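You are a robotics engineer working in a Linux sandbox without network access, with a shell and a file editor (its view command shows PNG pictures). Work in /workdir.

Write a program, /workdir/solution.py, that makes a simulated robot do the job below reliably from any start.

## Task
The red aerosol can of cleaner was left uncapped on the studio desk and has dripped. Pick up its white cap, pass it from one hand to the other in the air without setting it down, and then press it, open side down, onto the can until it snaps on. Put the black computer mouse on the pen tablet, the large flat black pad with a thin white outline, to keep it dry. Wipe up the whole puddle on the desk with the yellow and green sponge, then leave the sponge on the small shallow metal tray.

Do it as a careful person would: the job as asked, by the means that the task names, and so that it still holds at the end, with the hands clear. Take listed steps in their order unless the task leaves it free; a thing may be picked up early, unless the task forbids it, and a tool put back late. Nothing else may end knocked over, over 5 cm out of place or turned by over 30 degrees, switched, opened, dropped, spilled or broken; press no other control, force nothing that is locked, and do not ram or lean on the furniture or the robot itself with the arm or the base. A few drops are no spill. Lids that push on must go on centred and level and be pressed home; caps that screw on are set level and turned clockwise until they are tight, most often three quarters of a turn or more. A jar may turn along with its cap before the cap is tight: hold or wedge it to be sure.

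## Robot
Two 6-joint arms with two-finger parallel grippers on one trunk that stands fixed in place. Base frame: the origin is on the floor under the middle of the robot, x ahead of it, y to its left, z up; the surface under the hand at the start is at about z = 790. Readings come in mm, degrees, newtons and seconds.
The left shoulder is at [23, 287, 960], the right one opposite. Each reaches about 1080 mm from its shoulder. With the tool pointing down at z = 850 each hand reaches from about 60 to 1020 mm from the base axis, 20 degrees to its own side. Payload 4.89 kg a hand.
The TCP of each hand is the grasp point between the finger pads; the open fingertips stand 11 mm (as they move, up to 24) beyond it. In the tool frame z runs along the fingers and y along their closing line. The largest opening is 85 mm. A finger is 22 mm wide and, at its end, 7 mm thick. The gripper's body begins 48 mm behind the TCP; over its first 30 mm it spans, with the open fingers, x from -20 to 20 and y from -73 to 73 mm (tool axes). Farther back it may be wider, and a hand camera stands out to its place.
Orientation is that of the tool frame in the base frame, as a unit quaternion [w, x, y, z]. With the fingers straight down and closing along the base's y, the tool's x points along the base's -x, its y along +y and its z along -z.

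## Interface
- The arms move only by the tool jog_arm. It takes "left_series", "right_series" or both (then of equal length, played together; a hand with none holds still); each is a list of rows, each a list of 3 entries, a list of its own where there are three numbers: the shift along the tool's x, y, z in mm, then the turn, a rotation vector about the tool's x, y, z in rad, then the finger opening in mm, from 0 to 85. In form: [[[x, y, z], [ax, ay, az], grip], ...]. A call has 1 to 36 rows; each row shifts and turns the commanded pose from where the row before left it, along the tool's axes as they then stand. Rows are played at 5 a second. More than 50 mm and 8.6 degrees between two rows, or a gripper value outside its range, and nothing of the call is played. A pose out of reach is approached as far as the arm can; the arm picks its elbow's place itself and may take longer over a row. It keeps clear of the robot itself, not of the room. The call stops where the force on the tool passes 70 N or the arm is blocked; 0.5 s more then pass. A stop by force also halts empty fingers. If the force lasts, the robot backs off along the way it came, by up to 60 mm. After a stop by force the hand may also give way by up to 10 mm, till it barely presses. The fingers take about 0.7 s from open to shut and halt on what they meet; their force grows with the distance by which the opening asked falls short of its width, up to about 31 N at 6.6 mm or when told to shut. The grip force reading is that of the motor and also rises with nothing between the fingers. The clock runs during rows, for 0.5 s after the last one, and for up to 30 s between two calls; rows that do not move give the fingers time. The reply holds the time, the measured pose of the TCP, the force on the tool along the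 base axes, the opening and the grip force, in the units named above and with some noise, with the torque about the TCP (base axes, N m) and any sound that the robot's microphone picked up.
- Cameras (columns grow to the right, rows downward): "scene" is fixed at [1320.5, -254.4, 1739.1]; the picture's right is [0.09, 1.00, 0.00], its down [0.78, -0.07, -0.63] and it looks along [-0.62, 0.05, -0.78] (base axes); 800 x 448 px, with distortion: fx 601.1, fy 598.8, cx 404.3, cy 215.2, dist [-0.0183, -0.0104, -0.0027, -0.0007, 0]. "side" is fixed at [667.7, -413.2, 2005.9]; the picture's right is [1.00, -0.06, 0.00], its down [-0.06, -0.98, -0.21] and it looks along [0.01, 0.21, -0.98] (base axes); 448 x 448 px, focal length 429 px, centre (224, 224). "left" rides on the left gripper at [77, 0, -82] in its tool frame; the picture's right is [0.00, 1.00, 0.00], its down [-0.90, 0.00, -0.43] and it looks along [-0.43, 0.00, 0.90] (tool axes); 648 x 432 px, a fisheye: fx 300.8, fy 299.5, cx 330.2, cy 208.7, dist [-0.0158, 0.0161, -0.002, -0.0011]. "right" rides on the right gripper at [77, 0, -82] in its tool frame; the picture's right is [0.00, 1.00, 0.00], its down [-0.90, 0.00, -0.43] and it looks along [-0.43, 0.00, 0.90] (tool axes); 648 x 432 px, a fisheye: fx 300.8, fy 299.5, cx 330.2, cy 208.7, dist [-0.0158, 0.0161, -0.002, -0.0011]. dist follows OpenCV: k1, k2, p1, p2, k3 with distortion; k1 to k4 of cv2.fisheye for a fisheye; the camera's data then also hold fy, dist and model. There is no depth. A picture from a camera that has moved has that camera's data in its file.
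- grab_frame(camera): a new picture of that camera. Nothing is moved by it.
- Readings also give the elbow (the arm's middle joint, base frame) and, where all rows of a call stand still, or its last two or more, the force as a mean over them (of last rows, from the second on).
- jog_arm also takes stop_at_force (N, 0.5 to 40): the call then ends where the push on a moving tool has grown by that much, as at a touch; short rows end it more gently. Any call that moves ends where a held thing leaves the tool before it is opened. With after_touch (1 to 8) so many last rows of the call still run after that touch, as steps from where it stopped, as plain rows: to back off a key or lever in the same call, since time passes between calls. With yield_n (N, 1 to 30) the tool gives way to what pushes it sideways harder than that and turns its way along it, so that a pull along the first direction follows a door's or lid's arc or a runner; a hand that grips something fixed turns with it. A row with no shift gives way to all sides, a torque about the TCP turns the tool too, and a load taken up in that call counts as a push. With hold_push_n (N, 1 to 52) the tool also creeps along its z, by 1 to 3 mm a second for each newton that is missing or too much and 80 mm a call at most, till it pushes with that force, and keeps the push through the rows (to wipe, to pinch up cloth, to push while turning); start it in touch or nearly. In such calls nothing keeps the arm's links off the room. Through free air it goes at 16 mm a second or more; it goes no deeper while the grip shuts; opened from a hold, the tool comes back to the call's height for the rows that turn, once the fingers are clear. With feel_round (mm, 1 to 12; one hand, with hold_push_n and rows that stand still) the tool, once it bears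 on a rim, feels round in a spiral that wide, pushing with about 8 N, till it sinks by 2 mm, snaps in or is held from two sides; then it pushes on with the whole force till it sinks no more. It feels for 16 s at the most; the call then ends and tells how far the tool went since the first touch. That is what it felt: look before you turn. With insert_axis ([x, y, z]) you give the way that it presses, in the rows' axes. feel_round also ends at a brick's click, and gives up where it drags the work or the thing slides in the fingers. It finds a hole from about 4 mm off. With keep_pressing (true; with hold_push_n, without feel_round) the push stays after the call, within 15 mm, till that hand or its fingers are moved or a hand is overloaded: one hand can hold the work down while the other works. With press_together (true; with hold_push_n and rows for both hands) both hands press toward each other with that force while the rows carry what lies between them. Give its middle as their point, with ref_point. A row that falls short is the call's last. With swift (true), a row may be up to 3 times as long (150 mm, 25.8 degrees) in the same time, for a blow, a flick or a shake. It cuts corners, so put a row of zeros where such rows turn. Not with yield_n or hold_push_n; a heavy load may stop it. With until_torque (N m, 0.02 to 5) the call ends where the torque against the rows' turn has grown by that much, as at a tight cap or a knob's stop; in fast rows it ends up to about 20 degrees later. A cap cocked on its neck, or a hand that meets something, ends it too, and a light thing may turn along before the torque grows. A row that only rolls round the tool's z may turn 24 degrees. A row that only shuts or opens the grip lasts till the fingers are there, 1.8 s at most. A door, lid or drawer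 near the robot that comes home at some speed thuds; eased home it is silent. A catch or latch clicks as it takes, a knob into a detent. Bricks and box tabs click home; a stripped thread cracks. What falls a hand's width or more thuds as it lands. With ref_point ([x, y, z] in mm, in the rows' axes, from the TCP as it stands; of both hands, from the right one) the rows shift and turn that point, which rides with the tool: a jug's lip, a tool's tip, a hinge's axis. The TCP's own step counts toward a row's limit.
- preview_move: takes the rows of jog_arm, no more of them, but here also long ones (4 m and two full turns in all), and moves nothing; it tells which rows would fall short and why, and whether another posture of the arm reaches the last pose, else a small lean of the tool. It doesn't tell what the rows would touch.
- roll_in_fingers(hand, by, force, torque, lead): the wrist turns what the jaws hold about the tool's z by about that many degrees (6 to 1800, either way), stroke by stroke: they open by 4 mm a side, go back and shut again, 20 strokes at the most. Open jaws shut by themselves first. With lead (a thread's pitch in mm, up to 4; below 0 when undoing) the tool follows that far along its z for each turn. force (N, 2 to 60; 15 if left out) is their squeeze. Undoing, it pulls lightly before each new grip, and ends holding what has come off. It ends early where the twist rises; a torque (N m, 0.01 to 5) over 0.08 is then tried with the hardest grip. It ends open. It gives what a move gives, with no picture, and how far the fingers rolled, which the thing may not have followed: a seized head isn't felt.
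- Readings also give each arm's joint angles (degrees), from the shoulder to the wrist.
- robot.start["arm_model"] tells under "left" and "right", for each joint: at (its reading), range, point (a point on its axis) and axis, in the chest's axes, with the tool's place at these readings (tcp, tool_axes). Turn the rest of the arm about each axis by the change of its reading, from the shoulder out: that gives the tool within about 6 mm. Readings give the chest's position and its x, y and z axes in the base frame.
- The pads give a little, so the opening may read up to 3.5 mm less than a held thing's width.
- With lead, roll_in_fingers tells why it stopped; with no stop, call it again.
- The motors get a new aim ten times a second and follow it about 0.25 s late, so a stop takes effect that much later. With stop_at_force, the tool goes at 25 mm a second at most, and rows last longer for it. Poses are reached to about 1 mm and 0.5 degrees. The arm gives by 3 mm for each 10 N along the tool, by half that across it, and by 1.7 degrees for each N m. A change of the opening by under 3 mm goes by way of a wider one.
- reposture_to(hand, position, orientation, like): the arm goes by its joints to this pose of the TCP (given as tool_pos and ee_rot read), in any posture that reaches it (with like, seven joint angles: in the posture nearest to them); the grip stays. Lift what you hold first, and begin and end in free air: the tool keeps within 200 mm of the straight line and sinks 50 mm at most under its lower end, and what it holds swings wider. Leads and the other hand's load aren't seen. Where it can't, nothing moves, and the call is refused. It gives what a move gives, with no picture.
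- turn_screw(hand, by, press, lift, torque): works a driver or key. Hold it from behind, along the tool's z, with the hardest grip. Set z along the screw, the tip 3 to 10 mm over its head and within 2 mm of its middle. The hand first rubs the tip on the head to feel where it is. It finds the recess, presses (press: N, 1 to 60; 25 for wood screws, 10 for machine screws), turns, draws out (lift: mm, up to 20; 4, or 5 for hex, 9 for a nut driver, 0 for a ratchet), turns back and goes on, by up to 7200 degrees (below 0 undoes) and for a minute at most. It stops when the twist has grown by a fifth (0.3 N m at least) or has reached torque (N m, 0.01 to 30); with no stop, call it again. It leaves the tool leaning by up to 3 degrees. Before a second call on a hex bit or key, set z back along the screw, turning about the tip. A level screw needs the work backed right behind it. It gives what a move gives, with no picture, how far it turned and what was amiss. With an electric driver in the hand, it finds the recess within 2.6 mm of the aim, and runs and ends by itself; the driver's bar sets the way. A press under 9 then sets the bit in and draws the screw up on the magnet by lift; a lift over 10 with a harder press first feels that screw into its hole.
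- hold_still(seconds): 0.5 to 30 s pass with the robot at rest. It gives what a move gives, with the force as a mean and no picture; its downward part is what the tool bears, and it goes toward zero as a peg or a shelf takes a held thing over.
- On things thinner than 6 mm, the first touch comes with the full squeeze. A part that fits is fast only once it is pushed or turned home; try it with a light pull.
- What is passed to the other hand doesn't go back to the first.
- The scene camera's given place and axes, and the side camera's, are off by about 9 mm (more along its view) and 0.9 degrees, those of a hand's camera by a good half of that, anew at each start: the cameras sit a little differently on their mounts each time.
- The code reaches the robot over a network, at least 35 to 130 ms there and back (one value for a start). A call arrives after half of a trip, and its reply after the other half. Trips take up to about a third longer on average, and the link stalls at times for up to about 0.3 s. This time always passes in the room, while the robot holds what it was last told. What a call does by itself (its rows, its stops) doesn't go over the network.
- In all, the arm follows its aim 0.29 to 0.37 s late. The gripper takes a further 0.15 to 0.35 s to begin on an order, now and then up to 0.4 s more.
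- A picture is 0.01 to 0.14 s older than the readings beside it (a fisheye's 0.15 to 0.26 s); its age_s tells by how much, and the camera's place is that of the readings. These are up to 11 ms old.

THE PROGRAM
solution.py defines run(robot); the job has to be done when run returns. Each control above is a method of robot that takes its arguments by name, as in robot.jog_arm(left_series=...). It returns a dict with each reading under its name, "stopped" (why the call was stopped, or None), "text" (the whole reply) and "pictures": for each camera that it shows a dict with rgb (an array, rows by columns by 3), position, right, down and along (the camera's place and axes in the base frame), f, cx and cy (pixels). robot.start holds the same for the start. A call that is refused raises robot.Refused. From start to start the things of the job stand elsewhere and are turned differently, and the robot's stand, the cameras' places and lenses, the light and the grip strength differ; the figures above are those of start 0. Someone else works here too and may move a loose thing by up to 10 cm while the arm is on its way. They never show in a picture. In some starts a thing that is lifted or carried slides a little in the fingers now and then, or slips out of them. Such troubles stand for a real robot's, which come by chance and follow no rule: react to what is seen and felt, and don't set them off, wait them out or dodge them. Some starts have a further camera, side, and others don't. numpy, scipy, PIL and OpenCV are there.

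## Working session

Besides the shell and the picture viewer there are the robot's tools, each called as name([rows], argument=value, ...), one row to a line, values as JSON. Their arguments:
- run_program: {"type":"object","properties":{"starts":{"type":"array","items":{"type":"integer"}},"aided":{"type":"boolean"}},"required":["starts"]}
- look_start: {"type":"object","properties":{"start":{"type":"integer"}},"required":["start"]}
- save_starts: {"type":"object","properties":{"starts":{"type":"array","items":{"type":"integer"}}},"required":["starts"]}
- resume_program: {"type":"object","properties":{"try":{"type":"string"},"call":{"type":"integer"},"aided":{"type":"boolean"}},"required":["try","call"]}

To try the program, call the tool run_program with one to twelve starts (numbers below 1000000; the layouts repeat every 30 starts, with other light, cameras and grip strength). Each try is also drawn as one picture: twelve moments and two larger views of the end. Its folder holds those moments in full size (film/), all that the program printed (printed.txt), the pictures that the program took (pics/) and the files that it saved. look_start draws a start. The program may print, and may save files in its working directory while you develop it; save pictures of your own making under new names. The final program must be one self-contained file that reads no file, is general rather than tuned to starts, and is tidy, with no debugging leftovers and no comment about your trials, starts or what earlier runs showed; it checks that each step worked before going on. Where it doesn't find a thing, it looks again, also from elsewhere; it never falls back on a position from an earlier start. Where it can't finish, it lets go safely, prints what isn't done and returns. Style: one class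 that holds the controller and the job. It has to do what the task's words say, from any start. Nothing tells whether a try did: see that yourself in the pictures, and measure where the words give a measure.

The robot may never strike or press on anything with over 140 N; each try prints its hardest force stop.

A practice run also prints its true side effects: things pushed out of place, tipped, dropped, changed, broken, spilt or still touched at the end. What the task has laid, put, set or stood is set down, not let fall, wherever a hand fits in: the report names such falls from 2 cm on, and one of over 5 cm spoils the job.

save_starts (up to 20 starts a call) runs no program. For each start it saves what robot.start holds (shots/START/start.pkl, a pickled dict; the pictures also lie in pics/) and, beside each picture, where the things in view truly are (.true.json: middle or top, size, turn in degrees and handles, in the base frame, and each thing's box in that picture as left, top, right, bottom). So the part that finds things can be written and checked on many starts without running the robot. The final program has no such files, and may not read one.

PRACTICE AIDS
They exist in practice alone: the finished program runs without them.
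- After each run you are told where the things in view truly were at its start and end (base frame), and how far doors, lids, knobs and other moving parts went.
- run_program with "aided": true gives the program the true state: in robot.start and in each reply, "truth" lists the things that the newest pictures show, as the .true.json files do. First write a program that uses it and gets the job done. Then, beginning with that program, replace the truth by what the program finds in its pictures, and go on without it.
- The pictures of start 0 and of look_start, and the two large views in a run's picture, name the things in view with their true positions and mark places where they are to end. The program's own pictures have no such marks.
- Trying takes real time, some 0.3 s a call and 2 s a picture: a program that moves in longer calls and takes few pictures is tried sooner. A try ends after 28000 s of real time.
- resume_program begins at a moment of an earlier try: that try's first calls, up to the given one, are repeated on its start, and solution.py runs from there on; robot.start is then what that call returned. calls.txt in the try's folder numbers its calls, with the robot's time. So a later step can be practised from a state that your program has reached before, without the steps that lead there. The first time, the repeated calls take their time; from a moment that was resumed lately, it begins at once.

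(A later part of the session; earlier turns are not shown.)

```bash
cd /workdir; cat dev/p_find.py dev/p_move.py
```

```text
    # Finding things

    @staticmethod
    def outline(name):
        """Points and normals, as complex numbers, of the edges by which a flat thing is known; and their height."""
        if name == 'mouse':
            turn = np.linspace(0, 2 * np.pi, 96, endpoint=False)
            normals = 37 * np.cos(turn) + 59j * np.sin(turn)
            return 59 * np.cos(turn) + 37j * np.sin(turn), normals / abs(normals), 10
        rectangles, height = {'tray': (((47, 35), (42, 30)), 14), 'tablet': (((190, 77), (186, 73)), 8)}[name]
        points, normals = [], []
        for a, b in rectangles:
            for normal, out, along in ((1, a, b), (1j, b, a), (-1, a, b), (-1j, b, a)):
                side = normal * (out + 1j * np.linspace(4 - along, along - 4, int(along / 1.5)))
                points.append(side)
                normals.append(np.full(len(side), normal))
        return np.concatenate(points), np.concatenate(normals), height

    @staticmethod
    def edges(image, step):
        """Thin edges as complex numbers: the angle is twice their normal's, the size tells how clear they are."""
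        dx, dy = np.gradient(cv2.GaussianBlur(image, (0, 0), 1.2 / step), step, axis=(0, 1))
        slope = dx + 1j * dy
        size = np.sqrt(np.mean(dx * dx + dy * dy, 2)) + 1e-6
        around = cv2.GaussianBlur(size, (0, 0), 3 / step)
        return np.mean(slope ** 2, 2) / size ** 2 * np.clip(2 * (size - around) / (around + 0.004), 0, 1)

    def edge_field(self, views, grid, step):
        """The edges that the views show on a level grid, and where anything is seen."""
        total, weights = 0, 0
        for view in views:
            top, weight = self.top_view(view, 'log', grid, 65)
            total, weights = total + weight * self.edges(top, step), weights + weight
        return total / np.maximum(weights, 0.3), np.minimum(weights / 0.3, 1)

    def match_outline(self, name, views, area, count=4):
        """The best places (score, x, y, yaw) for a thing's outline within an area."""
        points, normals, height = self.outline(name)
        size, step = abs(points).max(), 1.5
        grid = self.grid(np.add(area, np.array([-1, 1, -1, 1]) * (size + 6)), DESK + height, step)
        field, seen = self.edge_field(views, grid, step)
        coarse = ndimage.gaussian_filter(field, 1.2)[::2, ::2].astype(np.complex64)
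        shape = [fft.next_fast_len(n) for n in coarse.shape]
        spectrum = fft.fft2(coarse, shape)
        yaws = np.arange(0, np.pi, 7 / size)
        scores = []
        for turn in np.exp(1j * yaws):
            kernel = np.zeros(shape, np.complex64)
            cells = np.round(points * turn / (2 * step))
            np.add.at(kernel, (cells.real.astype(int), cells.imag.astype(int)), (normals * turn) ** 2)
            scores.append(fft.ifft2(spectrum * fft.fft2(kernel).conj()).real[:coarse.shape[0], :coarse.shape[1]])
        best, which = np.max(scores, 0), np.argmax(scores, 0)
        x, y = grid[::2, ::2, 0], grid[::2, ::2, 1]
        best[(x < area[0]) | (x > area[1]) | (y < area[2]) | (y > area[3])] = -np.inf

        def sample(layer, place):
            turn = np.exp(1j * place[2] / size)
            cells = (points * turn + complex(*(place[:2] - grid[0, 0, :2]))) / step
            return ndimage.map_coordinates(layer, [cells.real, cells.imag], order=1), normals * turn

        def misfit(place):
            edges, turned = sample(field, place)
            return -np.mean((edges * turned.conj() ** 2).real)

        found = []
        for _ in range(count):
            cell = np.unravel_index(best.argmax(), best.shape)
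            start = np.array([x[cell], y[cell], yaws[which[cell]] * size])
            best[np.hypot(x - start[0], y - start[1]) < 25] = -np.inf
            fit = optimize.minimize(misfit, start, method='Nelder-Mead', options=dict(
                initial_simplex=start + 2 * np.eye(4, 3), xatol=0.1, fatol=1e-3))
            score = -fit.fun / max(sample(seen, fit.x)[0].mean(), 0.7)
            found.append(np.array([score, *fit.x[:2], np.degrees(fit.x[2] / size)]))
        return sorted(found, key=lambda place: -place[0])

    def facing(self, view, points, step=0.75, margin=25):
        """The part of a view around some points, redrawn as a camera that faces them would show it."""
        position = self.eye(view)[0]
        middle = points.mean(0)
        along = (middle - position) / np.linalg.norm(middle - position)
        first = np.cross(view['axes'][0], along)
        first /= np.linalg.norm(first)
        basis = np.array([first, np.cross(along, first), along])
        distance = np.linalg.norm(middle - position)

        def flat(p):
            local = (p - position) @ basis.T
            return local[:, :2] * distance / np.maximum(local[:, 2:], 1)

        low, high = flat(points).min(0) - margin, flat(points).max(0) + margin
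        if along @ view['axes'][2] < 0.45 or (high - low).max() > 500:
            return None
        pixels = self.project(view, middle + self.grid((low[0], high[0], low[1], high[1]), 0, step) @ basis)
        pixels = pixels.astype(np.float32)
        image = cv2.remap(view['log'], pixels, None, cv2.INTER_CUBIC, borderMode=cv2.BORDER_REPLICATE)
        clear = cv2.remap(view['clear'], pixels, None, cv2.INTER_NEAREST)
        field = self.edges(image, step) * clear
        return dict(cells=lambda p: ((flat(p) - low) / step).astype(np.float32), image=image - view['desk'],
                    clear=clear, fields=[ndimage.gaussian_filter(field, blur / step) for blur in (2.5, 0.6)])

    def fit_solid(self, name, views, place, free):
        """Fits a thing's silhouette to the views; gives how well it fits, its place and the colours inside."""
        points, place = self.solid(name), np.array(place, float)
        parts = [part for part in (self.facing(view, self.placed(points, place)) for view in views) if part]
        samples = np.linspace(0, 1, 90, endpoint=False)

        def score(values, level):
            place[free] = values
            body, total, seen = self.placed(points, place), 0, 0
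            for part in parts:
                hull = cv2.convexHull(part['cells'](body))[:, 0] @ (1, 1j)
                sides = np.roll(hull, -1) - hull
                length = np.r_[0, np.cumsum(abs(sides))]
                side = np.searchsorted(length, samples * length[-1], 'right') - 1
                along = sides[side] / abs(sides[side])
                cells = hull[side] + along * (samples * length[-1] - length[side])
                edges = ndimage.map_coordinates(part['fields'][level], [cells.real, cells.imag], order=1)
                total -= np.mean((edges * along.conj() ** 2).real)
                seen += ndimage.map_coordinates(part['clear'], [cells.real, cells.imag], order=1).mean()
            return total / max(seen, 0.6)

        for level, spread in enumerate((5, 1.5)):
            start = place[free].copy()
            fit = optimize.minimize(lambda values: -score(values, level), start, method='Nelder-Mead', options=dict(
                initial_simplex=start + spread * np.eye(len(free) + 1, len(free)), xatol=0.1, fatol=1e-3))
            quality = score(fit.x, level)
        colours = [np.zeros((0, 3))]
        for part in parts:
            inside = np.zeros(part['clear'].shape, np.uint8)
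            hull = cv2.convexHull(part['cells'](self.placed(points, place)))
            cv2.fillConvexPoly(inside, hull[:, 0, ::-1].astype(np.int32), 1)
            colours.append(part['image'][inside * part['clear'] > 0])
        return quality, place, np.concatenate(colours)

    @staticmethod
    def colour(name, log):
        """Where colours, taken as logarithms relative to the desk's, are of this kind."""
        red, green, blue = np.moveaxis(log, -1, 0)
        return {'white': lambda: np.minimum(green, np.minimum(red, blue)) > 0.55,
                'red': lambda: (red - green > 0.5) & (red - blue > 0.45),
                'green': lambda: (green - red > 0.18) & (green - blue > 0.1) & (green > 0.2),
                'yellow': lambda: (green - blue > 0.35) & (red - green < 0.35) & (green > 0.2)}[name]()

    def share(self, views, colours, grid):
        """The share of the views that show one of these colours at each point of a grid."""
        for view in views:
            view['paint'] = np.any([self.colour(c, view['tint']) for c in colours], 0).astype(np.float32)
        return self.blend(views, 'paint', grid, 72)[0]

    def colour_peaks(self, views, area, colours, heights, radius, count=5):
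        """Places (x, y, yaw) where the views agree on a compact upright thing of these colours."""
        step = 3.0
        grids = [self.grid(np.add(area, (-75, 75, -75, 75)), DESK + height, step) for height in heights]
        agree = np.mean([self.share(views, colours, grid) for grid in grids], 0) ** 4
        offsets = step * (np.arange(-25, 26)[:, None] + 1j * np.arange(-25, 26))
        inner, ring = abs(offsets) < radius - 4, abs(abs(offsets) - radius - 18) < 9
        score = cv2.filter2D(agree, -1, inner / inner.sum() - 1.5 * ring / ring.sum())[25:-25, 25:-25]
        grid, peaks = grids[0][25:-25, 25:-25, :2], []
        while len(peaks) < count and score.max() > 0.1:
            i, j = np.unravel_index(score.argmax(), score.shape)
            mass = agree[i:i + 51, j:j + 51] * (abs(offsets) < radius + 15)
            middle = np.average(offsets, weights=mass)
            yaw = np.angle(np.sum(mass * (offsets - middle) ** 2), deg=True) / 2
            peaks.append((*grid[i, j] + (middle.real, middle.imag), yaw))
            score[np.linalg.norm(grid - grid[i, j], axis=2) < 40] = 0
        return peaks

    def looks_like(self, name, colours):
        """Whether the colours inside a fitted silhouette suit the thing."""
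        if len(colours) < 200:
            return False
        white, red, green, yellow = (self.colour(c, colours) for c in ('white', 'red', 'green', 'yellow'))
        return {'cap': white.mean() > (0.15 if self.fallen else 0.6) and red.mean() < 0.15,
                'can': (red.mean() > 0.04 and (red | white).mean() > 0.5) or white.mean() > 0.85,
                'sponge': (green | yellow).mean() > 0.6,
                'mouse': white.mean() < 0.6 and green.mean() < 0.2 and colours[:, 1].std() > 0.1}[name]

    def hollowness(self, views, place):
        """How well the cap's ends suit the views: the shade varies in the open end and is even on the closed one."""
        axis, rim = self.cap_axis(place), self.placed(self.solid('cap')[:36], place)
        disc = np.concatenate([rim.mean(0) + part * (rim - rim.mean(0)) for part in (0.3, 0.55, 0.75)])
        total, weights = 0, 0.5
        for view, (sign, end) in itertools.product(views, ((1, disc), (-1, disc + 52 * axis))):
            ray = end.mean(0) - self.eye(view)[0]
            pixels = self.project(view, end).astype(np.float32)[None]
            grey, clear = (cv2.remap(view[layer], pixels, None, cv2.INTER_LINEAR) for layer in ('grey', 'clear'))
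            weight = max(sign * axis @ ray / np.linalg.norm(ray) - 0.25, 0) * clear.min()
            total += weight * sign * np.clip(np.log(grey.std() / 0.135 + 1e-3), -1, 1)
            weights += weight
        return total / weights

    def find_posture(self, views):
        """Finds whether the fallen cap stands upright, lies or stands open side up; gives whether that is plain."""
        views, fits = [self.past_can(view) for view in views], []
        for tilt, yaw in ((0, 0), (180, 0), *((90, yaw) for yaw in range(0, 360, 45))):
            self.tilt, start = tilt, np.r_[self.place['cap'][:3], yaw, 0, 0]
            quality, place, _ = self.fit_solid('cap', views, start, [0, 1, 3] if tilt == 90 else [0, 1])
            quality += 0.25 * self.hollowness(views, place) + 0.1 * self.cap_axis(place)[:2] @ self.laid_toward
            fits.append((quality, tilt, place))
        quality, self.tilt, self.place['cap'] = max(fits, key=lambda fit: fit[0])
        self.fits = fits
        return quality > LEAST_FIT['cap']

    def past_can(self, view):
        """The view without the pixels that the can covers."""
        if 'can' not in self.place:
            return view
        pixels = self.project(view, self.placed(self.solid('can'), self.place['can']))
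        return dict(view, clear=cv2.fillConvexPoly(view['clear'].copy(), cv2.convexHull(pixels.astype(np.int32)), 0))

    def find(self, name, views, area=WORKSPACE):
        """A thing's place within an area (x from, x to, y from, y to), or None."""
        if name != 'can':
            views = [self.past_can(view) for view in views]
        if name in ('tray', 'tablet'):
            fits = [(q, np.array([x, y, DESK, yaw, 0, 0])) for q, x, y, yaw in self.match_outline(name, views, area)]
        else:
            if name == 'mouse':
                starts = [found[1:] for found in self.match_outline(name, views, area)]
            elif name == 'sponge':
                starts = self.colour_peaks(views, area, ('green', 'yellow'), (30,), 45)
            elif name == 'cap':
                starts = self.colour_peaks(views, area, ('white',), (12, 26, 40), 28)
            else:
                starts = self.colour_peaks(views, area, ('white', 'red'), (10, 60, 110, 150), 28, 8)
            if name in self.place:
                starts.append(self.place[name][[0, 1, 3]])
            fits, lying = [], name == 'cap' and self.tilt == 90
            for x, y, yaw in starts:
                free = [0, 1, 3]
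                if lying:
                    yaw = self.place[name][3]
                elif name in ('cap', 'can'):
                    yaw, free = 0, [0, 1]
                quality, place, colours = self.fit_solid(name, views, (x, y, self.support((x, y)), yaw, 0, 0), free)
                if self.looks_like(name, colours):
                    fits.append((quality, place))
        quality, place = max(fits, key=lambda fit: fit[0], default=(0, None))
        return place if quality > (0.2 if name == 'cap' and self.fallen else LEAST_FIT[name]) else None

    def find_puddle(self, views):
        """The wet points (x, y): a dark patch that is bluer than the desk all round it."""
        step = 3.0
        grid = self.grid(WORKSPACE, DESK, step)
        tint, seen = self.blend(views, 'tint', grid, 45)
        tint = cv2.GaussianBlur(tint, (0, 0), 0.8)
        blue = np.clip(128 + 200 * (tint[..., 2] - tint[..., 0]), 0, 255).astype(np.uint8)
        excess = (blue.astype(float) - cv2.medianBlur(blue, 71)) / 200
        dark = seen & (abs(tint[..., 1]) < 0.45)
        labels, count = ndimage.label(ndimage.binary_opening(dark & (excess > 0.13), iterations=2))
        best, wet = 0, np.zeros((0, 2))
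        for label in range(1, count + 1):
            patch = labels == label
            if not 1200 < patch.sum() * step ** 2 < 30000:
                continue
            ring = ndimage.binary_dilation(patch, iterations=7) & ~ndimage.binary_dilation(patch, iterations=3)
            contrast = np.median(excess[patch]) - np.percentile(excess[ring], 75)
            merit = contrast * np.sqrt(patch.sum()) * (np.mean(dark[ring] & (abs(excess[ring]) < 0.1)) - 0.4)
            if contrast > 0.1 and merit > best:
                best, wet = merit, grid[patch][:, :2]
        return wet

    def find_residue(self, views, reach):
        """What is left of the puddle, with drops within reach of it, and whether all of its place was seen."""
        step = 2.0
        low, high = self.puddle.min(0) - 130, self.puddle.max(0) + 130
        grid = self.grid((low[0], high[0], low[1], high[1]), DESK, step)
        tint, seen = self.blend([self.past_can(view) for view in views], 'tint', grid, 55)
        tint = cv2.GaussianBlur(tint, (0, 0), 0.7)
        distance = spatial.cKDTree(self.puddle).query(grid[..., :2])[0]
        dark = seen & (abs(tint[..., 1] - np.median(tint[seen & (distance < 30), 1])) < 0.4)
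        blue = tint[..., 2] - tint[..., 0]
        patches = dark & (distance < 30) & (blue - np.median(blue[dark & (distance > 8) & (distance < 30)]) > 0.12)
        bare = ndimage.binary_erosion(seen & ndimage.binary_closing(dark, iterations=3), iterations=5)
        bare &= (distance < reach) & (grid[..., 0] > self.front - 25)
        for name in self.place:
            bare &= self.outside(name, grid) > 18
        drops = bare & (np.ptp(tint - ndimage.median_filter(tint, (15, 15, 1)), axis=2) > 0.095)
        wet = ndimage.binary_opening(patches | drops, np.ones((2, 2)))
        return grid[wet][:, :2], seen[distance < 6].mean() > 0.98

    def find_keys(self, views):
        """The front corner (x, y) of the keyboard whose white keys stand behind the things."""
        grid = self.grid(WORKSPACE, DESK + 66, 2.0)
        white = ndimage.binary_opening(self.share(views, ('white',), grid) > 0.7, np.ones((8, 8)))
        white &= grid[..., 0] > self.place['can'][0]
        labels, count = ndimage.label(ndimage.binary_closing(white, np.ones((1, 9))))
        if count:
            keys = labels == 1 + np.argmax(np.bincount(labels.ravel())[1:])
            columns = keys.any(0)
            if columns.sum() > 75:
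                return np.array([np.percentile(grid[keys.argmax(0), 0, 0][columns], 30), grid[0, columns, 1].min()])
        return None

    # Moving

    def jog(self, hand, rows, **options):
        """Plays rows; gives why they were stopped, or None. Raises if the hand has lost its load."""
        for first in range(0, len(rows), 36):
            self.state = self.robot.jog_arm(**{hand + '_series': rows[first:first + 36]}, **options)
            self.heard += str(self.state.get('heard') or '')
            stopped = self.state['stopped']
            if self.load[hand] and (self.is_empty(hand) or 'left the tool' in (stopped or '')):
                name, pose = self.load[hand]['name'], self.pose(hand)
                self.release(hand)
                if name == 'cap':
                    self.fallen, self.laid_toward = True, np.zeros(2)
                self.place[name] = np.r_[pose[:2], self.support(pose[:2]), pose[3], 0, 0]
                raise RuntimeError(f'the {name} slipped out of the {hand} hand')
            if stopped:
                return stopped
        return None

    def is_empty(self, hand):
        opening, force = self.state[hand + '_opening'], self.state[hand + '_gripper_force']
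        return opening < 10 or (opening < self.grip[hand] + 1 and force < 2)

    def follow(self, hand, path, speed=None, **options):
        """Moves along a path of poses with a soft start and end, at most at speed mm a row."""
        speed = speed or (28 if self.load[hand] else 45)
        path = np.vstack([self.pose(hand), path])
        steps = np.diff(path, axis=0)
        effort = np.maximum(np.linalg.norm(steps[:, :3], axis=1) / speed, abs(steps[:, 3:]).sum(1) / 8)
        total = np.r_[0, np.cumsum(effort + 1e-6)]
        u = np.linspace(0, 1, int(1.5 * total[-1]) + 2)
        u = u if options else u * u * (3 - 2 * u)
        poses = np.stack([np.interp(u * total[-1], total, column) for column in path.T], 1)
        axes = self.axes(poses)
        rows = [[(a.T @ shift).tolist(), Rotation.from_matrix(a.T @ b).as_rotvec().tolist(), self.grip[hand]]
                for a, b, shift in zip(axes, axes[1:], np.diff(poses[:, :3], axis=0))]
        return self.jog(hand, rows + [[[0, 0, 0], [0, 0, 0], self.grip[hand]]], **options)

    def move(self, hand, path, speed=None):
        """Moves through free air and checks that the hand got there."""
        goal = np.reshape(path, (-1, 6))[-1]
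        stopped = self.follow(hand, path, speed)
        miss = self.pose(hand) - goal
        if not stopped and (np.linalg.norm(miss[:3]) > 2.5 or abs(miss[3:]).max() > 1.5):
            stopped = self.follow(hand, goal, speed) if np.linalg.norm(miss[:3]) < 30 else None
            miss = self.pose(hand) - goal
        if stopped or np.linalg.norm(miss[:3]) > 8 or abs(miss[3:]).max() > 5:
            raise RuntimeError(f'the {hand} hand did not get to {np.round(goal)}: {stopped or "it fell short"}')

    def travel(self, hand, goal):
        self.move(hand, self.route(hand, np.asarray(goal, float))[1:])

    def carry(self, hand, goal):
        """Carries a load low, and by touch near other things; gives whether it got there as it was gripped."""
        opening, low = self.state[hand + '_opening'], DESK + self.load[hand]['height'] + HOVER + 7
        for near, stretch in itertools.groupby(self.low_route(hand, goal), lambda pose: pose[2] > low):
            if not near:
                self.move(hand, list(stretch))
            elif self.feel(hand, list(stretch), 2, 10):
                return False
            if abs(self.state[hand + '_opening'] - opening) > 2.5 or self.state[hand + '_force'][2] > 2:
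                return False
        return True

    def feel(self, hand, goal, force, speed=6):
        """Moves gently toward a pose; gives whether the hand met something on the way."""
        return self.follow(hand, goal, speed, stop_at_force=force) is not None

    def fingers(self, hand, opening):
        self.grip[hand] = float(opening)
        self.jog(hand, [[[0, 0, 0], [0, 0, 0], self.grip[hand]]] * 3)

    def close_on(self, hand, name, place):
        """Shuts the fingers on a thing at a place and checks that they hold it."""
        self.fingers(hand, SHUT[name])
        opening = self.state[hand + '_opening']
        if not HELD[name][0] < opening < HELD[name][1] or self.state[hand + '_gripper_force'] < 3:
            self.fingers(hand, OPEN[name])
            raise RuntimeError(f'the {hand} hand missed the {name}: it closed to {opening} mm')
        pose = self.pose(hand)
        self.load[hand] = dict(name=name, height=pose[2] - place[2])
        self.remember_load(hand, place)
        self.place.pop(name, None)
        self.laid.discard(name)

    def remember_load(self, hand, place):
        """Notes how the thing at this place sits in the hand: its surface, foot and upward axis in the tool frame."""
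        pose, load = self.pose(hand), self.load[hand]
        points, (foot, top) = ((self.placed(p, place) - pose[:3]) @ self.axes(pose)
                               for p in (self.solid(load['name']), [(0, 0, 0), (0, 0, 1)]))
        load.update(points=points, foot=foot, axis=top - foot)

    def release(self, hand):
        name = self.load[hand]['name']
        self.load[hand] = None
        for opening in (46, 56, 66, 80) if name == 'sponge' else (85,):
            self.fingers(hand, opening)

    def park(self, hand):
        if np.linalg.norm(self.pose(hand)[:3] - PARK[hand][:3]) > 20:
            self.travel(hand, PARK[hand])

    def holder(self, name):
        return next((hand for hand in SIDE if self.load[hand] and self.load[hand]['name'] == name), None)
```

```bash
cd /workdir; cat dev/p_plan.py
```

```text
    # Planning

    def arm(self, hand, poses):
        """Balls (x, y, z, radius) that cover the hand's body, wrist and forearm, and how much reach is to spare."""
        side, axes = SIDE[hand], self.axes(poses)
        shoulder, up = np.array([60, 420 * side, 960]), np.array([0, 0, 1])
        wrist = poses[..., :3] - 242 * axes[..., 2]
        radius = np.maximum(np.linalg.norm((wrist - shoulder)[..., :2], axis=-1), 135)
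        azimuth = np.radians(self.bearing(hand, wrist)) + side * np.arcsin(134 / radius)
        ahead = np.stack([np.cos(azimuth), np.sin(azimuth), 0 * azimuth], -1)
        across = np.cross(up, ahead)
        link = np.cross(axes[..., 2], across)
        bend = np.linalg.norm(link, axis=-1)
        link /= np.maximum(bend, 1e-6)[..., None]
        joint = wrist - 100 * link
        end = joint + 127 * side * across
        out, high = np.sum((end - shoulder) * ahead, -1), end[..., 2] - shoulder[2]
        span = np.hypot(out, high)
        rise = np.arctan2(high, out) + np.arccos(np.clip((425 ** 2 + span ** 2 - 392 ** 2) / (850 * span), -1, 1))
        elbow = shoulder + 425 * (np.cos(rise)[..., None] * ahead + np.sin(rise)[..., None] * up)
        forearm = np.degrees(np.arctan2(np.sum((end - elbow) * ahead, -1), (end - elbow)[..., 2])) % 360
        fold = forearm + np.degrees(np.arctan2(link[..., 2], np.sum(link * ahead, -1)))
        spare = np.min([2 * (805 - span), 2 * (out - 200), 5 * (270 - fold), 200 * (bend - 0.55),
                        3 * (155 - abs(poses[..., 3] - np.degrees(azimuth)))], 0)
        body = np.array([(0, 0, -100, 42), (0, 0, -140, 42), (0, 0, -190, 45), (0, 0, -242, 50), (-38, 0, -88, 22),
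                         (-38, 0, -105, 22), (48, 0, -102, 24), (77, 0, -97, 22)], float)
        centres = [poses[..., :3] + axes @ ball[:3] for ball in body] + [joint + 50 * link, joint - 15 * link]
        centres += [(joint + end) / 2] + [end + part * (elbow - end) for part in np.linspace(-0.03, 1, 9)]
        radii = np.r_[body[:, 3], np.full(len(centres) - len(body), 52)]
        centres = np.stack(centres, -2)
        return np.concatenate([centres, np.broadcast_to(radii[:, None], (*centres.shape[:-1], 1))], -1), spare

    def obstacles(self, skip):
        """What stands on the desk, as rounded boxes (x, y, yaw, half length, half width, corner radius, top)."""
        boxes = []
        for name, (x, y, z, yaw, _, _) in self.place.items():
            if name not in skip:
                length, width, height = SIZE[name]
                corner = width / 2 if name in ('cap', 'can', 'mouse') else 0
                top = z + (CAP_SEAT + SIZE['cap'][2] if name == 'can' and self.capped else height)
                boxes.append((x, y, yaw, length / 2, width / 2, corner, top))
        if self.keys is not None:
            x, y = self.keys
            boxes += [(x + 298, y + 560, 0, 300, 600, 0, DESK + 68), (x + 335, y, 0, 300, 1500, 0, DESK + 80),
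                      (x + 530, y, 0, 300, 1500, 0, DESK + 600)]
        return boxes

    def room(self, hand, poses, opening=None, skip=(), alone=False, lowest=-15):
        """How far the arm, the fingers and what they hold stay from everything else; below 0 out of reach too."""
        poses = np.asarray(poses, float)
        balls, spare = self.arm(hand, poses)
        points = np.concatenate(self.finger_parts(self.state[hand + '_opening'] if opening is None else opening))
        if self.load[hand]:
            points = np.concatenate([points, self.load[hand]['points'][::3]])
        points = poses[..., None, :3] + points @ np.swapaxes(self.axes(poses), -1, -2)
        cloud = np.concatenate([balls, np.concatenate([points, 0 * points[..., :1]], -1)], -2)
        low = cloud[..., 2] - cloud[..., 3]
        gaps = np.full(low.shape, 2 * COMFORT)
        for x, y, yaw, length, width, corner, top in self.obstacles(skip):
            near = low < top + 2 * COMFORT
            p = cloud[near]
            local = (p[:, 0] - x + 1j * (p[:, 1] - y)) * np.exp(-1j * np.radians(yaw))
            u, v = abs(local.real) - length + corner, abs(local.imag) - width + corner
            aside = np.hypot(np.maximum(u, 0), np.maximum(v, 0)) + np.minimum(np.maximum(u, v), 0) - corner
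            above = p[:, 2] - top
            gap = np.hypot(np.maximum(aside, 0), np.maximum(above, 0)) + np.minimum(np.maximum(aside, above), 0)
            gaps[near] = np.minimum(gaps[near], gap - p[:, 3])
        limits = [gaps.min(-1), spare, low[..., :balls.shape[-2]].min(-1) - DESK, 10 * (low.min(-1) - DESK - lowest)]
        if not alone:
            other = self.pose(self.other(hand))
            theirs = np.r_[self.arm(self.other(hand), other)[0], [(*self.backed(other, 40)[:3], 65)]]
            mine = cloud[..., np.r_[:balls.shape[-2], balls.shape[-2]:cloud.shape[-2]:9], None, :]
            apart = np.linalg.norm(mine[..., :3] - theirs[:, :3], axis=-1) - mine[..., 3] - theirs[:, 3]
            limits.append(apart.min((-1, -2)))
        return np.min(limits, 0)

    @staticmethod
    def other(hand):
        return 'left' if hand == 'right' else 'right'

    def route(self, hand, goal):
        """A smooth path to a pose that keeps its distance, and keeps a load low and over the desk."""
        start = self.pose(hand)
        line = np.linspace(start, goal, 33)
        room = self.room(hand, line, lowest=15)
        if room.min() >= min(COMFORT, room[0], room[-1]) - 1:
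            return line

        def price(paths):
            extra = 0
            if self.holder('sponge') == hand:
                extra = np.maximum(paths[..., 2] - self.load[hand]['height'] - DESK - 30, 0) / 30
                extra += np.maximum(self.front - paths[..., 0], 0) / 10
            return self.room(hand, paths, lowest=15), extra

        path = self.bend(line, price)
        if self.room(hand, path, lowest=10).min() < min(0, room[0], room[-1]) - 2:
            raise RuntimeError(f'the {hand} hand has no clear way')
        return path

    def bend(self, line, price):
        """Bends a line of poses so that it gets cheap; price gives each pose's room and its extra cost."""
        u = np.linspace(0, 1, len(line))[:, None]
        bends = np.hstack([4 * u * (1 - u) ** 3, 6 * u ** 2 * (1 - u) ** 2, 4 * u ** 3 * (1 - u)])
        best = np.zeros((1, 3, 6))
        for spread in (170, 120, 80, 50, 30, 15):
            noise = self.random.normal(size=(90, 3, 6)) + self.random.normal(size=(90, 1, 6))
            trials = np.concatenate([best, best[self.random.integers(len(best), size=90)]
                                     + spread * noise * (0.7, 0.7, 0.7, 0.2, 0, 0)])
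            paths = line + bends @ trials
            gaps, extra = price(paths)
            rates = 1 + 12 * np.clip(1 - gaps / COMFORT, 0, 3) ** 2 + 100 * (gaps < LEAST_ROOM) + extra
            steps = np.linalg.norm(np.diff(paths[..., :4], axis=-2), axis=-1)
            best = trials[np.argsort(np.sum((rates[:, 1:] + rates[:, :-1]) * (steps + 5) + steps ** 2 / 10, 1))[:5]]
        return line + bends @ best[0]

    def hover(self, hand, poses):
        """The poses at the height where the load just clears the desk, the puddle and the low things."""
        poses, load = np.array(poses, float), self.load[hand]
        points = np.concatenate([load['points'][36:72:2], *self.finger_parts(self.state[hand + '_opening'])[:2]])
        points = poses[..., None, :3] + points @ np.swapaxes(self.axes(poses), -1, -2)
        rise = np.zeros(poses.shape[:-1])
        for name in set(LOW) & set(self.place):
            near = np.clip((32 - self.outside(name, points).min(-1)) / 20, 0, 1)
            rise = np.maximum(rise, near * (self.place[name][2] - DESK + SIZE[name][2] + 3))
        if len(self.wet):
            rise = np.maximum(rise, 6 * np.clip((90 - spatial.cKDTree(self.wet).query(poses[..., :2])[0]) / 25, 0, 1))
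        poses[..., 2] = DESK + load['height'] + HOVER + rise
        return poses

    def low_route(self, hand, goal):
        """A path on which a load that slips has a short way down, to the dry desk as far as can be."""
        wet = spatial.cKDTree(self.wet if len(self.wet) else np.zeros((1, 2)))

        def price(paths):
            paths[:] = self.hover(hand, paths)
            extra = (paths[..., 2] - self.load[hand]['height'] - DESK - HOVER) / 5
            extra += np.maximum(self.front - paths[..., 0], 0) / 4
            extra += np.clip(50 - wet.query(paths[..., :2])[0], 0, 50) / 20
            return self.room(hand, paths, skip=LOW), extra

        path = self.bend(np.linspace(self.pose(hand), goal, 33), price)
        path = self.hover(hand, np.linspace(path[:-1], path[1:], 4)[1:].swapaxes(0, 1).reshape(-1, 6))
        room = self.room(hand, path, skip=LOW)
        if room.min() < min(0, room[0], room[-1]) - 2:
            raise RuntimeError(f'the {hand} hand has no clear way')
        return path

    def pick_best(self, poses, rooms, faults, what):
        """Of poses with enough room, the one with the greatest merit."""
        merit = self.merit(rooms, faults)
        if not np.isfinite(merit.max()):
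            raise RuntimeError(f'there is no room {what}')
        return poses.reshape(-1, 6)[merit.argmax()]

    def view_pose(self, hand, point, distance, aside, direction):
        """A pose from which the hand's camera sees a point in about this direction, past what the hand holds."""
        now = self.pose(hand)
        aim = np.array([-0.02, 0, 1] if self.load[hand] else [-0.3, 0, 0.95])
        turns = self.bearing(hand, np.asarray(point)) + np.arange(-90, 91, 15)
        yaw, pitch, more = np.array(list(itertools.product(turns, (-20, -10, 0, 15, 30), (0, 50, 100)))).T
        poses = np.stack([0 * yaw, 0 * yaw, 0 * yaw, yaw, pitch, 0 * yaw], -1)
        sight = self.axes(poses) @ aim
        poses[:, :3] = np.r_[point[:2], DESK] - sight * (distance + more[:, None]) - self.axes(poses) @ CAMERA
        faults = 0.4 * np.degrees(np.arccos(np.clip(sight @ direction, -1, 1))) + more / 10
        faults += abs(self.wrap(yaw - now[3] - aside)) / 20
        if 'can' in self.place:
            rays = np.r_[point[:2], DESK] - sight[:, None] * np.arange(20, 240, 20)[:, None]
            faults += np.maximum(90 - np.linalg.norm(rays[..., :2] - self.place['can'][:2], axis=-1).min(1), 0) / 4
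        return self.pick_best(poses, self.room(hand, poses), faults, 'to look from')

    def grasps(self, name, place, styles):
        """The poses that grip a thing at a place in these styles (turn from the thing's yaw, pitch)."""
        turn, pitch = np.moveaxis(np.asarray(styles, float), -1, 0)
        poses = np.stack(np.broadcast_arrays(*place[:3], place[3] + turn, pitch, 0), -1)
        if name == 'cap':
            return self.backed(self.raised(poses, 28), 5) if self.tilt else self.raised(poses, CAP_GRIP)
        turned = np.swapaxes(self.axes(poses), -1, -2)
        shut, wide = (np.concatenate(self.finger_parts(opening)[:2]) @ turned for opening in (SIZE[name][1], 85))
        tips = np.full(turn.shape, place[2] + (0.5 if name == 'mouse' else 15))
        for other in {'tablet', 'tray'} & set(self.place):
            over = self.outside(other, place[:3] + wide).min(-1) < 4
            tips = np.maximum(tips, over * (DESK + SIZE[other][2] + 0.5))
        poses[..., 2] = tips - shut[..., 2].min(-1)
        return poses

    def grasp_room(self, hand, name, poses, skip=()):
        """The least room at grasps, on the way down to them and above them."""
        stages = np.stack([poses, self.backed(poses, 45), self.backed(poses, 100)])
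        return self.room(hand, stages, OPEN[name], (name, *skip), alone=True).min(0)

    def goals(self, target):
        """Places for a thing on the tablet, on the tray or at the puddle, each with a fault."""
        if target == 'puddle':
            return [(np.r_[self.puddle.mean(0), DESK, yaw], abs(yaw) / 15) for yaw in range(-90, 91, 30)]
        x, y, _, yaw = self.place[target][:4]
        top = DESK + SIZE[target][2]
        if target == 'tray':
            return [(np.array([x, y, top, yaw + turn]), 0) for turn in (-180, 0, 180)]
        goals = []
        for along, across, turn in itertools.product(range(-120, 121, 60), range(-44, 45, 22), range(-150, 151, 30)):
            if abs(across) + np.hypot(59 * np.sin(np.radians(turn - yaw)), 37 * np.cos(np.radians(turn - yaw))) < 85:
                place = np.r_[self.placed([along, across, 0], self.place[target])[:2], top, turn]
                goals.append((place, abs(along) / 10 + abs(across) / 4))
        return goals

    def relays(self, hand, name):
        """Dry free places on the desk where the other hand can take a thing over, each with a fault."""
        places = [np.array([x + dx, y + dy, DESK, yaw]) for x, y in self.spare for dx in (-20, 10, 40)
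                  for dy in (-30, 0, 30) for yaw in range(-150, 151, 30)]
        places = [p for p in places if self.clearance(name, p) > 20]
        if not places:
            return []
        poses = np.array([self.grasps(name, p, [(turn, 0) for turn in (-180, 0, 180)]) for p in places])
        rooms = self.grasp_room(self.other(hand), name, poses).max(1)
        return [(p, 20 + COMFORT - min(room, COMFORT)) for p, room in zip(places, rooms) if room > 10]

    def clearance(self, name, place):
        """How far a thing put at a place stays from the puddle and from all other things."""
        points = self.placed(self.solid(name)[:72] * (1, 1, 0), np.r_[place[:4], 0, 0])[:, :2]
        gaps = [self.outside(other, points).min() for other in self.place if other != name]
        return min(gaps + [spatial.distance.cdist(points, self.wet).min(initial=100) - 5])

    def put_options(self, hand, name, target, pitches):
        """For each goal and each pitch of the hand, the pose that sets a thing down, its room and its fault."""
        goals = self.goals(target)
        count = len(goals)
        goals += self.relays(hand, name) if target != 'puddle' else []
        poses = np.array([self.grasps(name, place, [(0, pitch) for pitch in pitches]) for place, _ in goals])
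        rooms = np.concatenate([self.grasp_room(hand, name, part, skip)
                                for part, skip in ((poses[:count], (target,)), (poses[count:], ())) if len(part)])
        return poses, rooms, np.array([fault for _, fault in goals])[:, None]

    @staticmethod
    def merit(rooms, faults=0):
        """How good poses are, from their room and their faults; minus infinity without enough room."""
        return np.where(rooms >= LEAST_ROOM, COMFORT * np.sqrt(np.clip(rooms / COMFORT, 0, 1)) - faults, -np.inf)

    def choose_grasp(self, name, targets, margin):
        """The hand and the style of grasp with which a thing is best picked up and brought to its targets."""
        pitches = np.array([0, -10, 10, -20, 20])
        styles = np.array([[(turn, pitch) for pitch in pitches] for turn in (-360, -180, 0, 180, 360)])
        poses = self.grasps(name, self.place[name], styles)
        options = []
        for hand in SIDE:
            merit = self.merit(self.grasp_room(hand, name, poses) - margin,
                               abs(pitches) / 2.5 + abs(poses[..., 3] - self.bearing(hand, poses)) / 40)
            for target in targets:
                merit += self.merit(*self.put_options(hand, name, target, pitches)[1:]).max(0)
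            options.append((merit.max(), hand, styles.reshape(-1, 2)[merit.argmax()]))
        merit, hand, style = max(options, key=lambda option: option[0])
        return (hand, style) if np.isfinite(merit) else (None, None)

    def choose_tip(self, hands):
        """The hand, style of grasp and last pose that tip a fallen cap toward upright or lay it ready for that."""
        place = self.place['cap']
        spots = [np.array([x + dx, y + dy, DESK, 0]) for x, y in self.spare for dx in (0, 30, 60)
                 for dy in range(-90, 91, 30)]
        spots = sorted(spots, key=lambda spot: -self.clearance('cap', spot))[:6]
        faults = np.array([[max(30 - self.clearance('cap', spot), 0) / 2] for spot in spots])
        pitches = [(p, p - 90 * np.sign(p)) for p in (-60, -45, -30, 30, 45, 60)] + [(p, p) for p in (-20, 0, 20)]
        options = []
        for hand, (before, after) in itertools.product(hands, pitches):
            styles = [(turn, before) for turn in (range(-360, 361, 180) if self.tilt == 90 else range(-180, 181, 20))]
            starts = self.grasps('cap', place, styles)
            ends = np.array([self.grasps('cap', spot, [(yaw, after) for yaw in range(-160, 161, 20)]) for spot in spots])
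            tops = np.einsum('abij,nj->nabi', self.axes(ends), self.cap_axis(place) @ self.axes(starts))
            merit = self.merit(self.grasp_room(hand, 'cap', ends), faults) + tops @ (-15, 0, 60)
            merit += self.merit(self.grasp_room(hand, 'cap', starts))[:, None, None]
            start, spot, yaw = np.unravel_index(merit.argmax(), merit.shape)
            options.append((merit.max(), hand, styles[start], ends[spot, yaw]))
        merit, *plan = max(options, key=lambda option: option[0])
        return plan if np.isfinite(merit) else (None, None, None)

    def choose_drag(self, name):
        """The hand and the two poses between which fingertips on its top draw a thing into the open."""
        place, options = self.place[name], []
        turns = range(-180, 181, 30) if name == 'cap' else (-360, -180, 0, 180, 360)
        for direction, distance in itertools.product(np.exp(1j * np.radians(range(0, 360, 30))), (25, 45, 70)):
            shift = distance * np.array([direction.real, direction.imag, 0, 0, 0, 0])
            gap = min(self.clearance(name, place + part * shift) for part in (0.5, 1))
            if gap < min(self.clearance(name, place), 12) or place[0] + shift[0] < min(self.front + 20, place[0]):
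                continue
            grasps = self.grasps(name, place + shift, [(turn, 0) for turn in turns])
            after = max(self.grasp_room(hand, name, grasps).max() for hand in SIDE)
            options.append((self.merit(after - 10, distance / 10), shift))
        merit, shift = max(options, key=lambda option: option[0], default=(-np.inf, np.zeros(6)))
        starts = np.array([(*place[:2], place[2] + SIZE[name][2] + 23, yaw, 0, 0) for yaw in range(-150, 151, 15)])
        stages = [self.raised(starts + part * shift, height) for part in (0, 1) for height in (-5, 60)]
        for hand in sorted(SIDE, key=lambda hand: -SIDE[hand] * place[1]):
            rooms = self.room(hand, stages, 20, (name,), alone=True).min(0)
            if np.isfinite(merit) and rooms.max() > LEAST_ROOM:
                start = self.pick_best(starts, rooms, abs(starts[:, 3]) / 30, f'to draw the {name} out')
                return hand, start, start + shift
        return None, None, None

    def strokes(self, hand, last_yaw):
        """Overlapping lanes over the wet points, the outer ones first, that bend round what stands near."""
        pose, load, step = self.pose(hand), self.load[hand], 6.0
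        best, chosen = -np.inf, None
        for yaw, lean in itertools.product(np.arange(-150, 151, 15), (0, -12, 12)):
            turn = np.exp(1j * np.radians(yaw))
            wet = (self.wet @ (1, 1j)) / turn
            across = np.arange(wet.real.min() - 42, wet.real.max() + 42, step)
            along = np.arange(wet.imag.min() - 46, wet.imag.max() + 58, 2 * step)
            cells = (across + 1j * along[:, None]) * turn
            poses = np.stack(np.broadcast_arrays(cells.real, cells.imag, DESK + load['height'] - 4, yaw,
                                                 load['pitch'] + lean, 0), -1)
            rooms = self.room(hand, poses, alone=True, lowest=-30)
            labels, count = ndimage.label((rooms > 8) & (cells.real > self.front - 12))
            free = labels == 1 + np.argmax(np.bincount(labels.ravel(), minlength=2)[1:])
            rows = np.flatnonzero(free.any(1))
            if len(rows) < 3:
                continue
            half = max(np.ptp(wet.real) / 2 - 18, 0)
            lanes, passes = [], 0
            for lane in (wet.real.min() + wet.real.max()) / 2 + np.linspace(-half, half, int(half / 14) + 2):
                columns = np.argmin(abs(across - lane) + 1e3 * ~free[rows], 1)
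                offset = abs(wet.real - np.interp(wet.imag, along[rows], across[columns]))
                passes += np.clip((46 - offset) / 16, 0, 1) * (wet.imag > along[rows[0]]) * (wet.imag < along[rows[-1]])
                lanes.append((poses[rows, columns], np.minimum(rooms[rows, columns], COMFORT).mean()))
            lanes = sorted([lanes[0], lanes[-1]], key=lambda lane: lane[1]) + lanes[1:-1]
            merit = 300 * np.mean(np.minimum(passes, 1)) + 10 * np.mean(np.minimum(passes, 2))
            merit += np.mean([room for _, room in lanes]) / 4
            merit -= abs(yaw - pose[3]) / 60 + abs(self.wrap(yaw, 180)) / 30 + abs(lean) / 8
            if last_yaw is not None:
                merit += min(abs(self.wrap(yaw - last_yaw, 180)), 45) / 8
            lanes = [lane[::1 - 2 * (number % 2)] for number, (lane, _) in enumerate(lanes)]
            path = np.concatenate(lanes)
            if merit > best and self.room(hand, np.linspace(path[:-1], path[1:], 6), alone=True, lowest=-30).min() > 4:
                best, chosen = merit, lanes
        if chosen is None:
            raise RuntimeError('there is no room to wipe')
        return chosen
```

```bash
cd /workdir; sed -n 1,290p dev/p_job.py
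```

```text
    # Looking for things

    def survey(self):
        """Looks over the desk with both hands, calibrates their cameras and finds everything."""
        views = [self.make_view(hand, self.state['pictures'][hand]) for hand in SIDE]
        for hand in SURVEY:
            for pose in SURVEY[hand]:
                self.move(hand, pose)
                views.append(self.look(hand))
        self.calibrate(views)
        self.note(views)
        if len(self.place) < len(SIZE) or self.puddle is None or self.keys is None:
            self.note(views + [view for hand in SIDE for view in self.sweep(hand, 1)])

    def note(self, views):
        """Finds in the views whatever is not known yet."""
        for name in ('can', 'tablet', 'tray', 'cap', 'mouse', 'sponge'):
            place = None if name in self.place else self.find(name, views)
            if place is not None:
                self.place[name] = place
                self.say(f'the {name} is at {place[:2].round()}')
        if self.keys is None and 'can' in self.place:
            self.keys = self.find_keys(views)
        if self.puddle is None:
            self.wet = self.find_puddle(views)
            if len(self.wet):
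                self.puddle, self.front = self.wet, self.wet[:, 0].min()

    def sweep(self, hand, variant):
        """Pictures of a hand's half of the desk; each variant takes them from elsewhere."""
        self.park(self.other(hand))
        views = []
        for pose in SURVEY[hand]:
            pose = np.add(pose, ((0, 0, 0, 0, 0, 0), (40, -70 * SIDE[hand], 0, -0.5 * pose[3], 15, 0))[variant])
            if self.room(hand, pose) > 10:
                self.travel(hand, pose)
                views.append(self.look(hand))
        return views

    def review(self):
        """Looks whether someone has moved any of the things."""
        views = []
        for hand in SIDE:
            self.park(self.other(hand))
            self.travel(hand, SURVEY[hand][1])
            views.append(self.look(hand))
        for name in list(self.place):
            self.has_moved(name, views)

    def view_of(self, hand, point, distance=280, aside=0, direction=(0, 0, -1)):
        self.travel(hand, self.view_pose(hand, point, distance, aside, direction))
        return self.look(hand)

    def update(self, name, views):
        """Looks for a thing round its last place; gives whether the views show it."""
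        x, y = self.place[name][:2]
        place = self.find(name, views, (x - 135, x + 135, y - 135, y + 135))
        if place is None:
            return False
        if name in ('mouse', 'sponge', 'tray', 'tablet'):
            place[3] = self.place[name][3] + self.wrap(place[3] - self.place[name][3], 180)
        if np.linalg.norm(place[:2] - (x, y)) > 15:
            self.say(f'the {name} is now at {place[:2].round()}')
        self.place[name] = place
        return True

    def has_moved(self, name, views):
        """Whether the views show a thing well away from its last place, which is kept otherwise."""
        before = self.place[name]
        self.update(name, views)
        if np.linalg.norm(self.place[name][:2] - before[:2]) < 20:
            self.place[name] = before
        return self.place[name] is not before

    def locate(self, name, hand=None):
        """Finds a thing anew: from above its last place, from the side, then all over the desk."""
        if name in self.place:
            hand = hand or ('left' if self.place[name][1] > 0 else 'right')
            self.park(self.other(hand))
            views = []
            for distance, aside in ((330 if name in ('can', 'tablet') else 260, 0), (340, 70)):
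                views.append(self.view_of(hand, self.place[name], distance, aside))
                if self.update(name, views):
                    return
        for variant in (0, 1):
            views = [view for hand in SIDE if not self.load[hand] for view in self.sweep(hand, variant)]
            place = self.find(name, views) if views else None
            if place is not None:
                self.place[name] = place
                return
        raise RuntimeError(f'the {name} is nowhere to be seen')

    # Picking up and setting down

    def drag(self, name):
        """Draws a thing that cannot be gripped where it lies into the open."""
        self.locate(name)
        hand, start, end = self.choose_drag(name)
        if not hand:
            return
        self.park(self.other(hand))
        self.grip[hand] = 20.0 if name == 'sponge' else 8.0
        self.travel(hand, self.raised(start, 50))
        if not self.feel(hand, self.raised(start, -9), 2, 3):
            raise RuntimeError(f'the fingertips did not meet the {name}')
        end[2] = self.pose(hand)[2]
        self.follow(hand, end, 5)
        self.place[name][:2] = self.pose(hand)[:2]
        self.move(hand, self.raised(end, 50), 15)
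        self.say(f'the {name} is drawn into the open')

    def approach(self, hand, name, style):
        """Brings the open fingers down round a thing, looking on the way; gives whether it stayed in place."""
        self.park(self.other(hand))
        self.grip[hand] = 85.0
        expected = self.place[name].copy()
        self.travel(hand, self.backed(self.grasps(name, expected, style), 100))
        for stage, tolerance in ((45, 12), (0, 6)):
            if not self.update(name, [self.look(hand)]):
                self.move(hand, self.backed(self.grasps(name, expected, style), 100))
                self.locate(name, hand)
                return False
            grasp = self.grasps(name, self.place[name], style)
            shift = np.linalg.norm(self.place[name][:2] - expected[:2])
            if shift > tolerance or self.grasp_room(hand, name, grasp) < 1:
                self.move(hand, self.backed(self.grasps(name, expected, style), 100))
                return False
            expected = self.place[name].copy()
            self.grip[hand] = float(OPEN[name])
            if stage:
                self.move(hand, self.backed(grasp, stage), 20)
            elif self.feel(hand, grasp, 4):
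                if self.pose(hand)[2] > grasp[2] + 8:
                    raise RuntimeError(f'the {hand} hand met something on its way down to the {name}')
                self.move(hand, self.raised(self.pose(hand), 5), 5)
        return True

    def pick(self, name, targets=()):
        """Picks a thing up with the hand that suits its targets; gives that hand."""
        if name not in self.place:
            self.locate(name)
        for margin in (9 if name == 'sponge' else 1, 1, 1, 0, 0):
            hand, style = self.choose_cap_grasp() if name == 'cap' else self.choose_grasp(name, targets, margin)
            if not hand:
                self.drag(name)
            elif self.approach(hand, name, style):
                grasp = self.pose(hand)
                self.close_on(hand, name, self.place[name])
                self.load[hand]['pitch'] = style[1]
                self.move(hand, self.raised(grasp, HOVER if name == 'mouse' else 45), 12)
                return hand
        raise RuntimeError(f'the {name} is not where it can be gripped')

    def put(self, hand, target):
        """Sets a hand's load down on a target, or else on a free place for the other hand."""
        name = self.load[hand]['name']
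        poses, rooms, faults = self.put_options(hand, name, target, [self.load[hand]['pitch']])
        faults = faults + abs(poses[..., 3] - self.pose(hand)[3]) / 30
        pose = self.pick_best(poses, rooms, faults, f'to set the {name} down')
        pose[2] = self.support(pose[:2]) + self.load[hand]['height']
        if name == 'sponge':
            self.travel(hand, self.raised(pose, 40))
        elif not self.carry(hand, pose):
            self.say(f'the {name} has shifted in the fingers or touched something')
        elif self.has_moved(target, [self.look(hand)]):
            return
        self.set_down(hand)

    def set_down(self, hand):
        """Lowers a hand's load until it touches, and lets go."""
        name, pose = self.load[hand]['name'], self.pose(hand)
        level = self.support(pose[:2])
        pose[2] = DESK + self.load[hand]['height'] - (6 if name == 'mouse' else 14)
        if self.state[hand + '_force'][2] < 2 and not self.feel(hand, pose, 2, 3):
            self.say(f'the {name} was not felt to touch down')
        pose = self.pose(hand)
        self.release(hand)
        self.place[name] = np.r_[pose[:2], level, pose[3], 0, 0]
        self.laid.add(name)
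        self.say(f'the {name} is set down at {pose[:2].round()}')
        self.withdraw(hand, name, pose)

    def withdraw(self, hand, name, pose):
        """Lifts the open hand off a thing and looks where that lies."""
        for _ in range(4):
            self.move(hand, [self.backed(pose, 40), self.backed(pose, 100)], 15)
            view = self.look(hand)
            if name != 'sponge' or not self.sponge_in_hand(hand, view):
                break
            self.say('the sponge clings to a finger')
            self.laid.discard(name)
            self.move(hand, self.raised(pose, 8), 15)
            self.jog(hand, [[[0, shift, 0], [0, 0, 0], 85] for shift in (8, -16, 16, -16, 8)])
        if not self.update(name, [view]):
            self.locate(name, hand)

    def sponge_in_hand(self, hand, view):
        """Whether a view shows the sponge between the fingers."""
        pose = self.pose(hand)
        points = self.grid((-20, 0, -12, 13), 8, 2).reshape(-1, 3) @ self.axes(pose).T + pose[:3]
        column, row = self.project(view, points).astype(int).T
        tint = view['tint'][row, column]
        return np.mean(self.colour('green', tint) | self.colour('yellow', tint)) > 0.3

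    def rests_on(self, name, target):
        """Whether a thing lies well within the tablet or squarely on the tray."""
        if name not in self.place or target not in self.place:
            return False
        place = self.place[name]
        if target == 'tray':
            return (np.all(abs(self.within(target, place)) < (14, 11))
                    and abs(self.wrap(place[3] - self.place[target][3], 180)) < 20)
        return np.all(abs(self.within(target, self.placed(self.solid(name), place))) < (205, 92))

    def check_on(self, name, target):
        """Looks from two sides whether a thing lies on its target, which it may hide."""
        hand = 'left' if self.place[name][1] > -100 else 'right'
        self.park(self.other(hand))
        views = [self.view_of(hand, self.place[name], 300, aside) for aside in (0, 80)]
        if not self.update(name, views):
            self.locate(name)
            return False
        if target == 'tablet':
            if not self.update(target, views):
                self.locate(target)
            return self.rests_on(name, target)
        _, place, _ = self.fit_solid(name, views, self.place[name], [0, 1, 2, 3])
        if place[2] > DESK + 7 and self.rests_on(name, target):
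            return True
        self.update(target, views)
        return False

    def bring(self, name, target):
        """Brings a thing onto a target, by way of the desk and the other hand if one cannot reach both."""
        for _ in range(5):
            hand = self.holder(name)
            if name in self.laid and self.rests_on(name, target) and self.check_on(name, target):
                return
            if target not in self.place:
                self.locate(target)
            hand = hand or self.pick(name, [target])
            rooms = self.put_options(hand, name, target, [self.load[hand]['pitch']])[1]
            if target == 'tray' and rooms[:len(self.goals(target))].max() > 10:
                if not self.update(target, [self.view_of(hand, self.place[target], 245)]):
                    self.locate(target, hand)
            self.put(hand, target)
        raise RuntimeError(f'the {name} does not lie on the {target}')

    # The cap

    def cap_pose(self, hand, foot, turn=0):
        """The level hand that holds the upright cap from the side with the cap's foot at this point."""
        yaw = self.bearing(hand, np.asarray(foot)) + turn
        return self.backed(np.r_[foot[:2], foot[2] + 21, yaw, 83, 0], 6)

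    def choose_cap_grasp(self):
        """The hand and the style of grasp for the cap; the other hand has to reach the can."""
        styles = np.array(list(itertools.product(range(-180, 181, 10), (0, 10, 20))), float)
        options = []
        for hand in [self.other(self.giver)] if self.passed else SIDE:
            poses = self.grasps('cap', self.place['cap'], styles)
            rooms = self.grasp_room(hand, 'cap', poses)
            rooms = rooms if self.passed else np.minimum(rooms, self.press_turn(self.other(hand))[1])
            merit = np.where(rooms >= LEAST_ROOM, np.minimum(rooms, COMFORT), -np.inf) + 10 * (hand == 'left')
            merit -= 0.5 * styles[:, 1] + abs(poses[:, 3] + 65 * SIDE[hand]) / 15
            options.append((merit.max(), hand, styles[merit.argmax()]))
        merit, hand, style = max(options, key=lambda option: option[0])
        return (hand, style) if np.isfinite(merit) else (None, None)

    def examine_cap(self):
        """Finds the fallen cap and looks from three sides how it lies."""
        self.tilt = 0
        self.locate('cap')
        place = self.place['cap']
        hand = 'left' if place[1] > -100 else 'right'
        self.park(self.other(hand))
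        views = []
        for turn in np.radians(self.bearing(hand, place) + np.array([-70, 0, 70])):
            views.append(self.view_of(hand, place, 280, 0, (0.7 * np.cos(turn), 0.7 * np.sin(turn), -0.7)))
        if not (self.update('cap', views) and self.find_posture(views)):
            raise RuntimeError('it is not plain how the cap lies')
        self.say('the cap ' + {0: 'stands upright', 90: 'lies on its side', 180: 'stands open side up'}[self.tilt])

    def tip_cap(self):
        """Turns the fallen cap a step toward standing open side down."""
        hand, style, end = self.choose_tip([self.other(self.giver)] if self.passed else SIDE)
        if not hand:
            self.drag('cap')
        elif self.approach(hand, 'cap', style):
```

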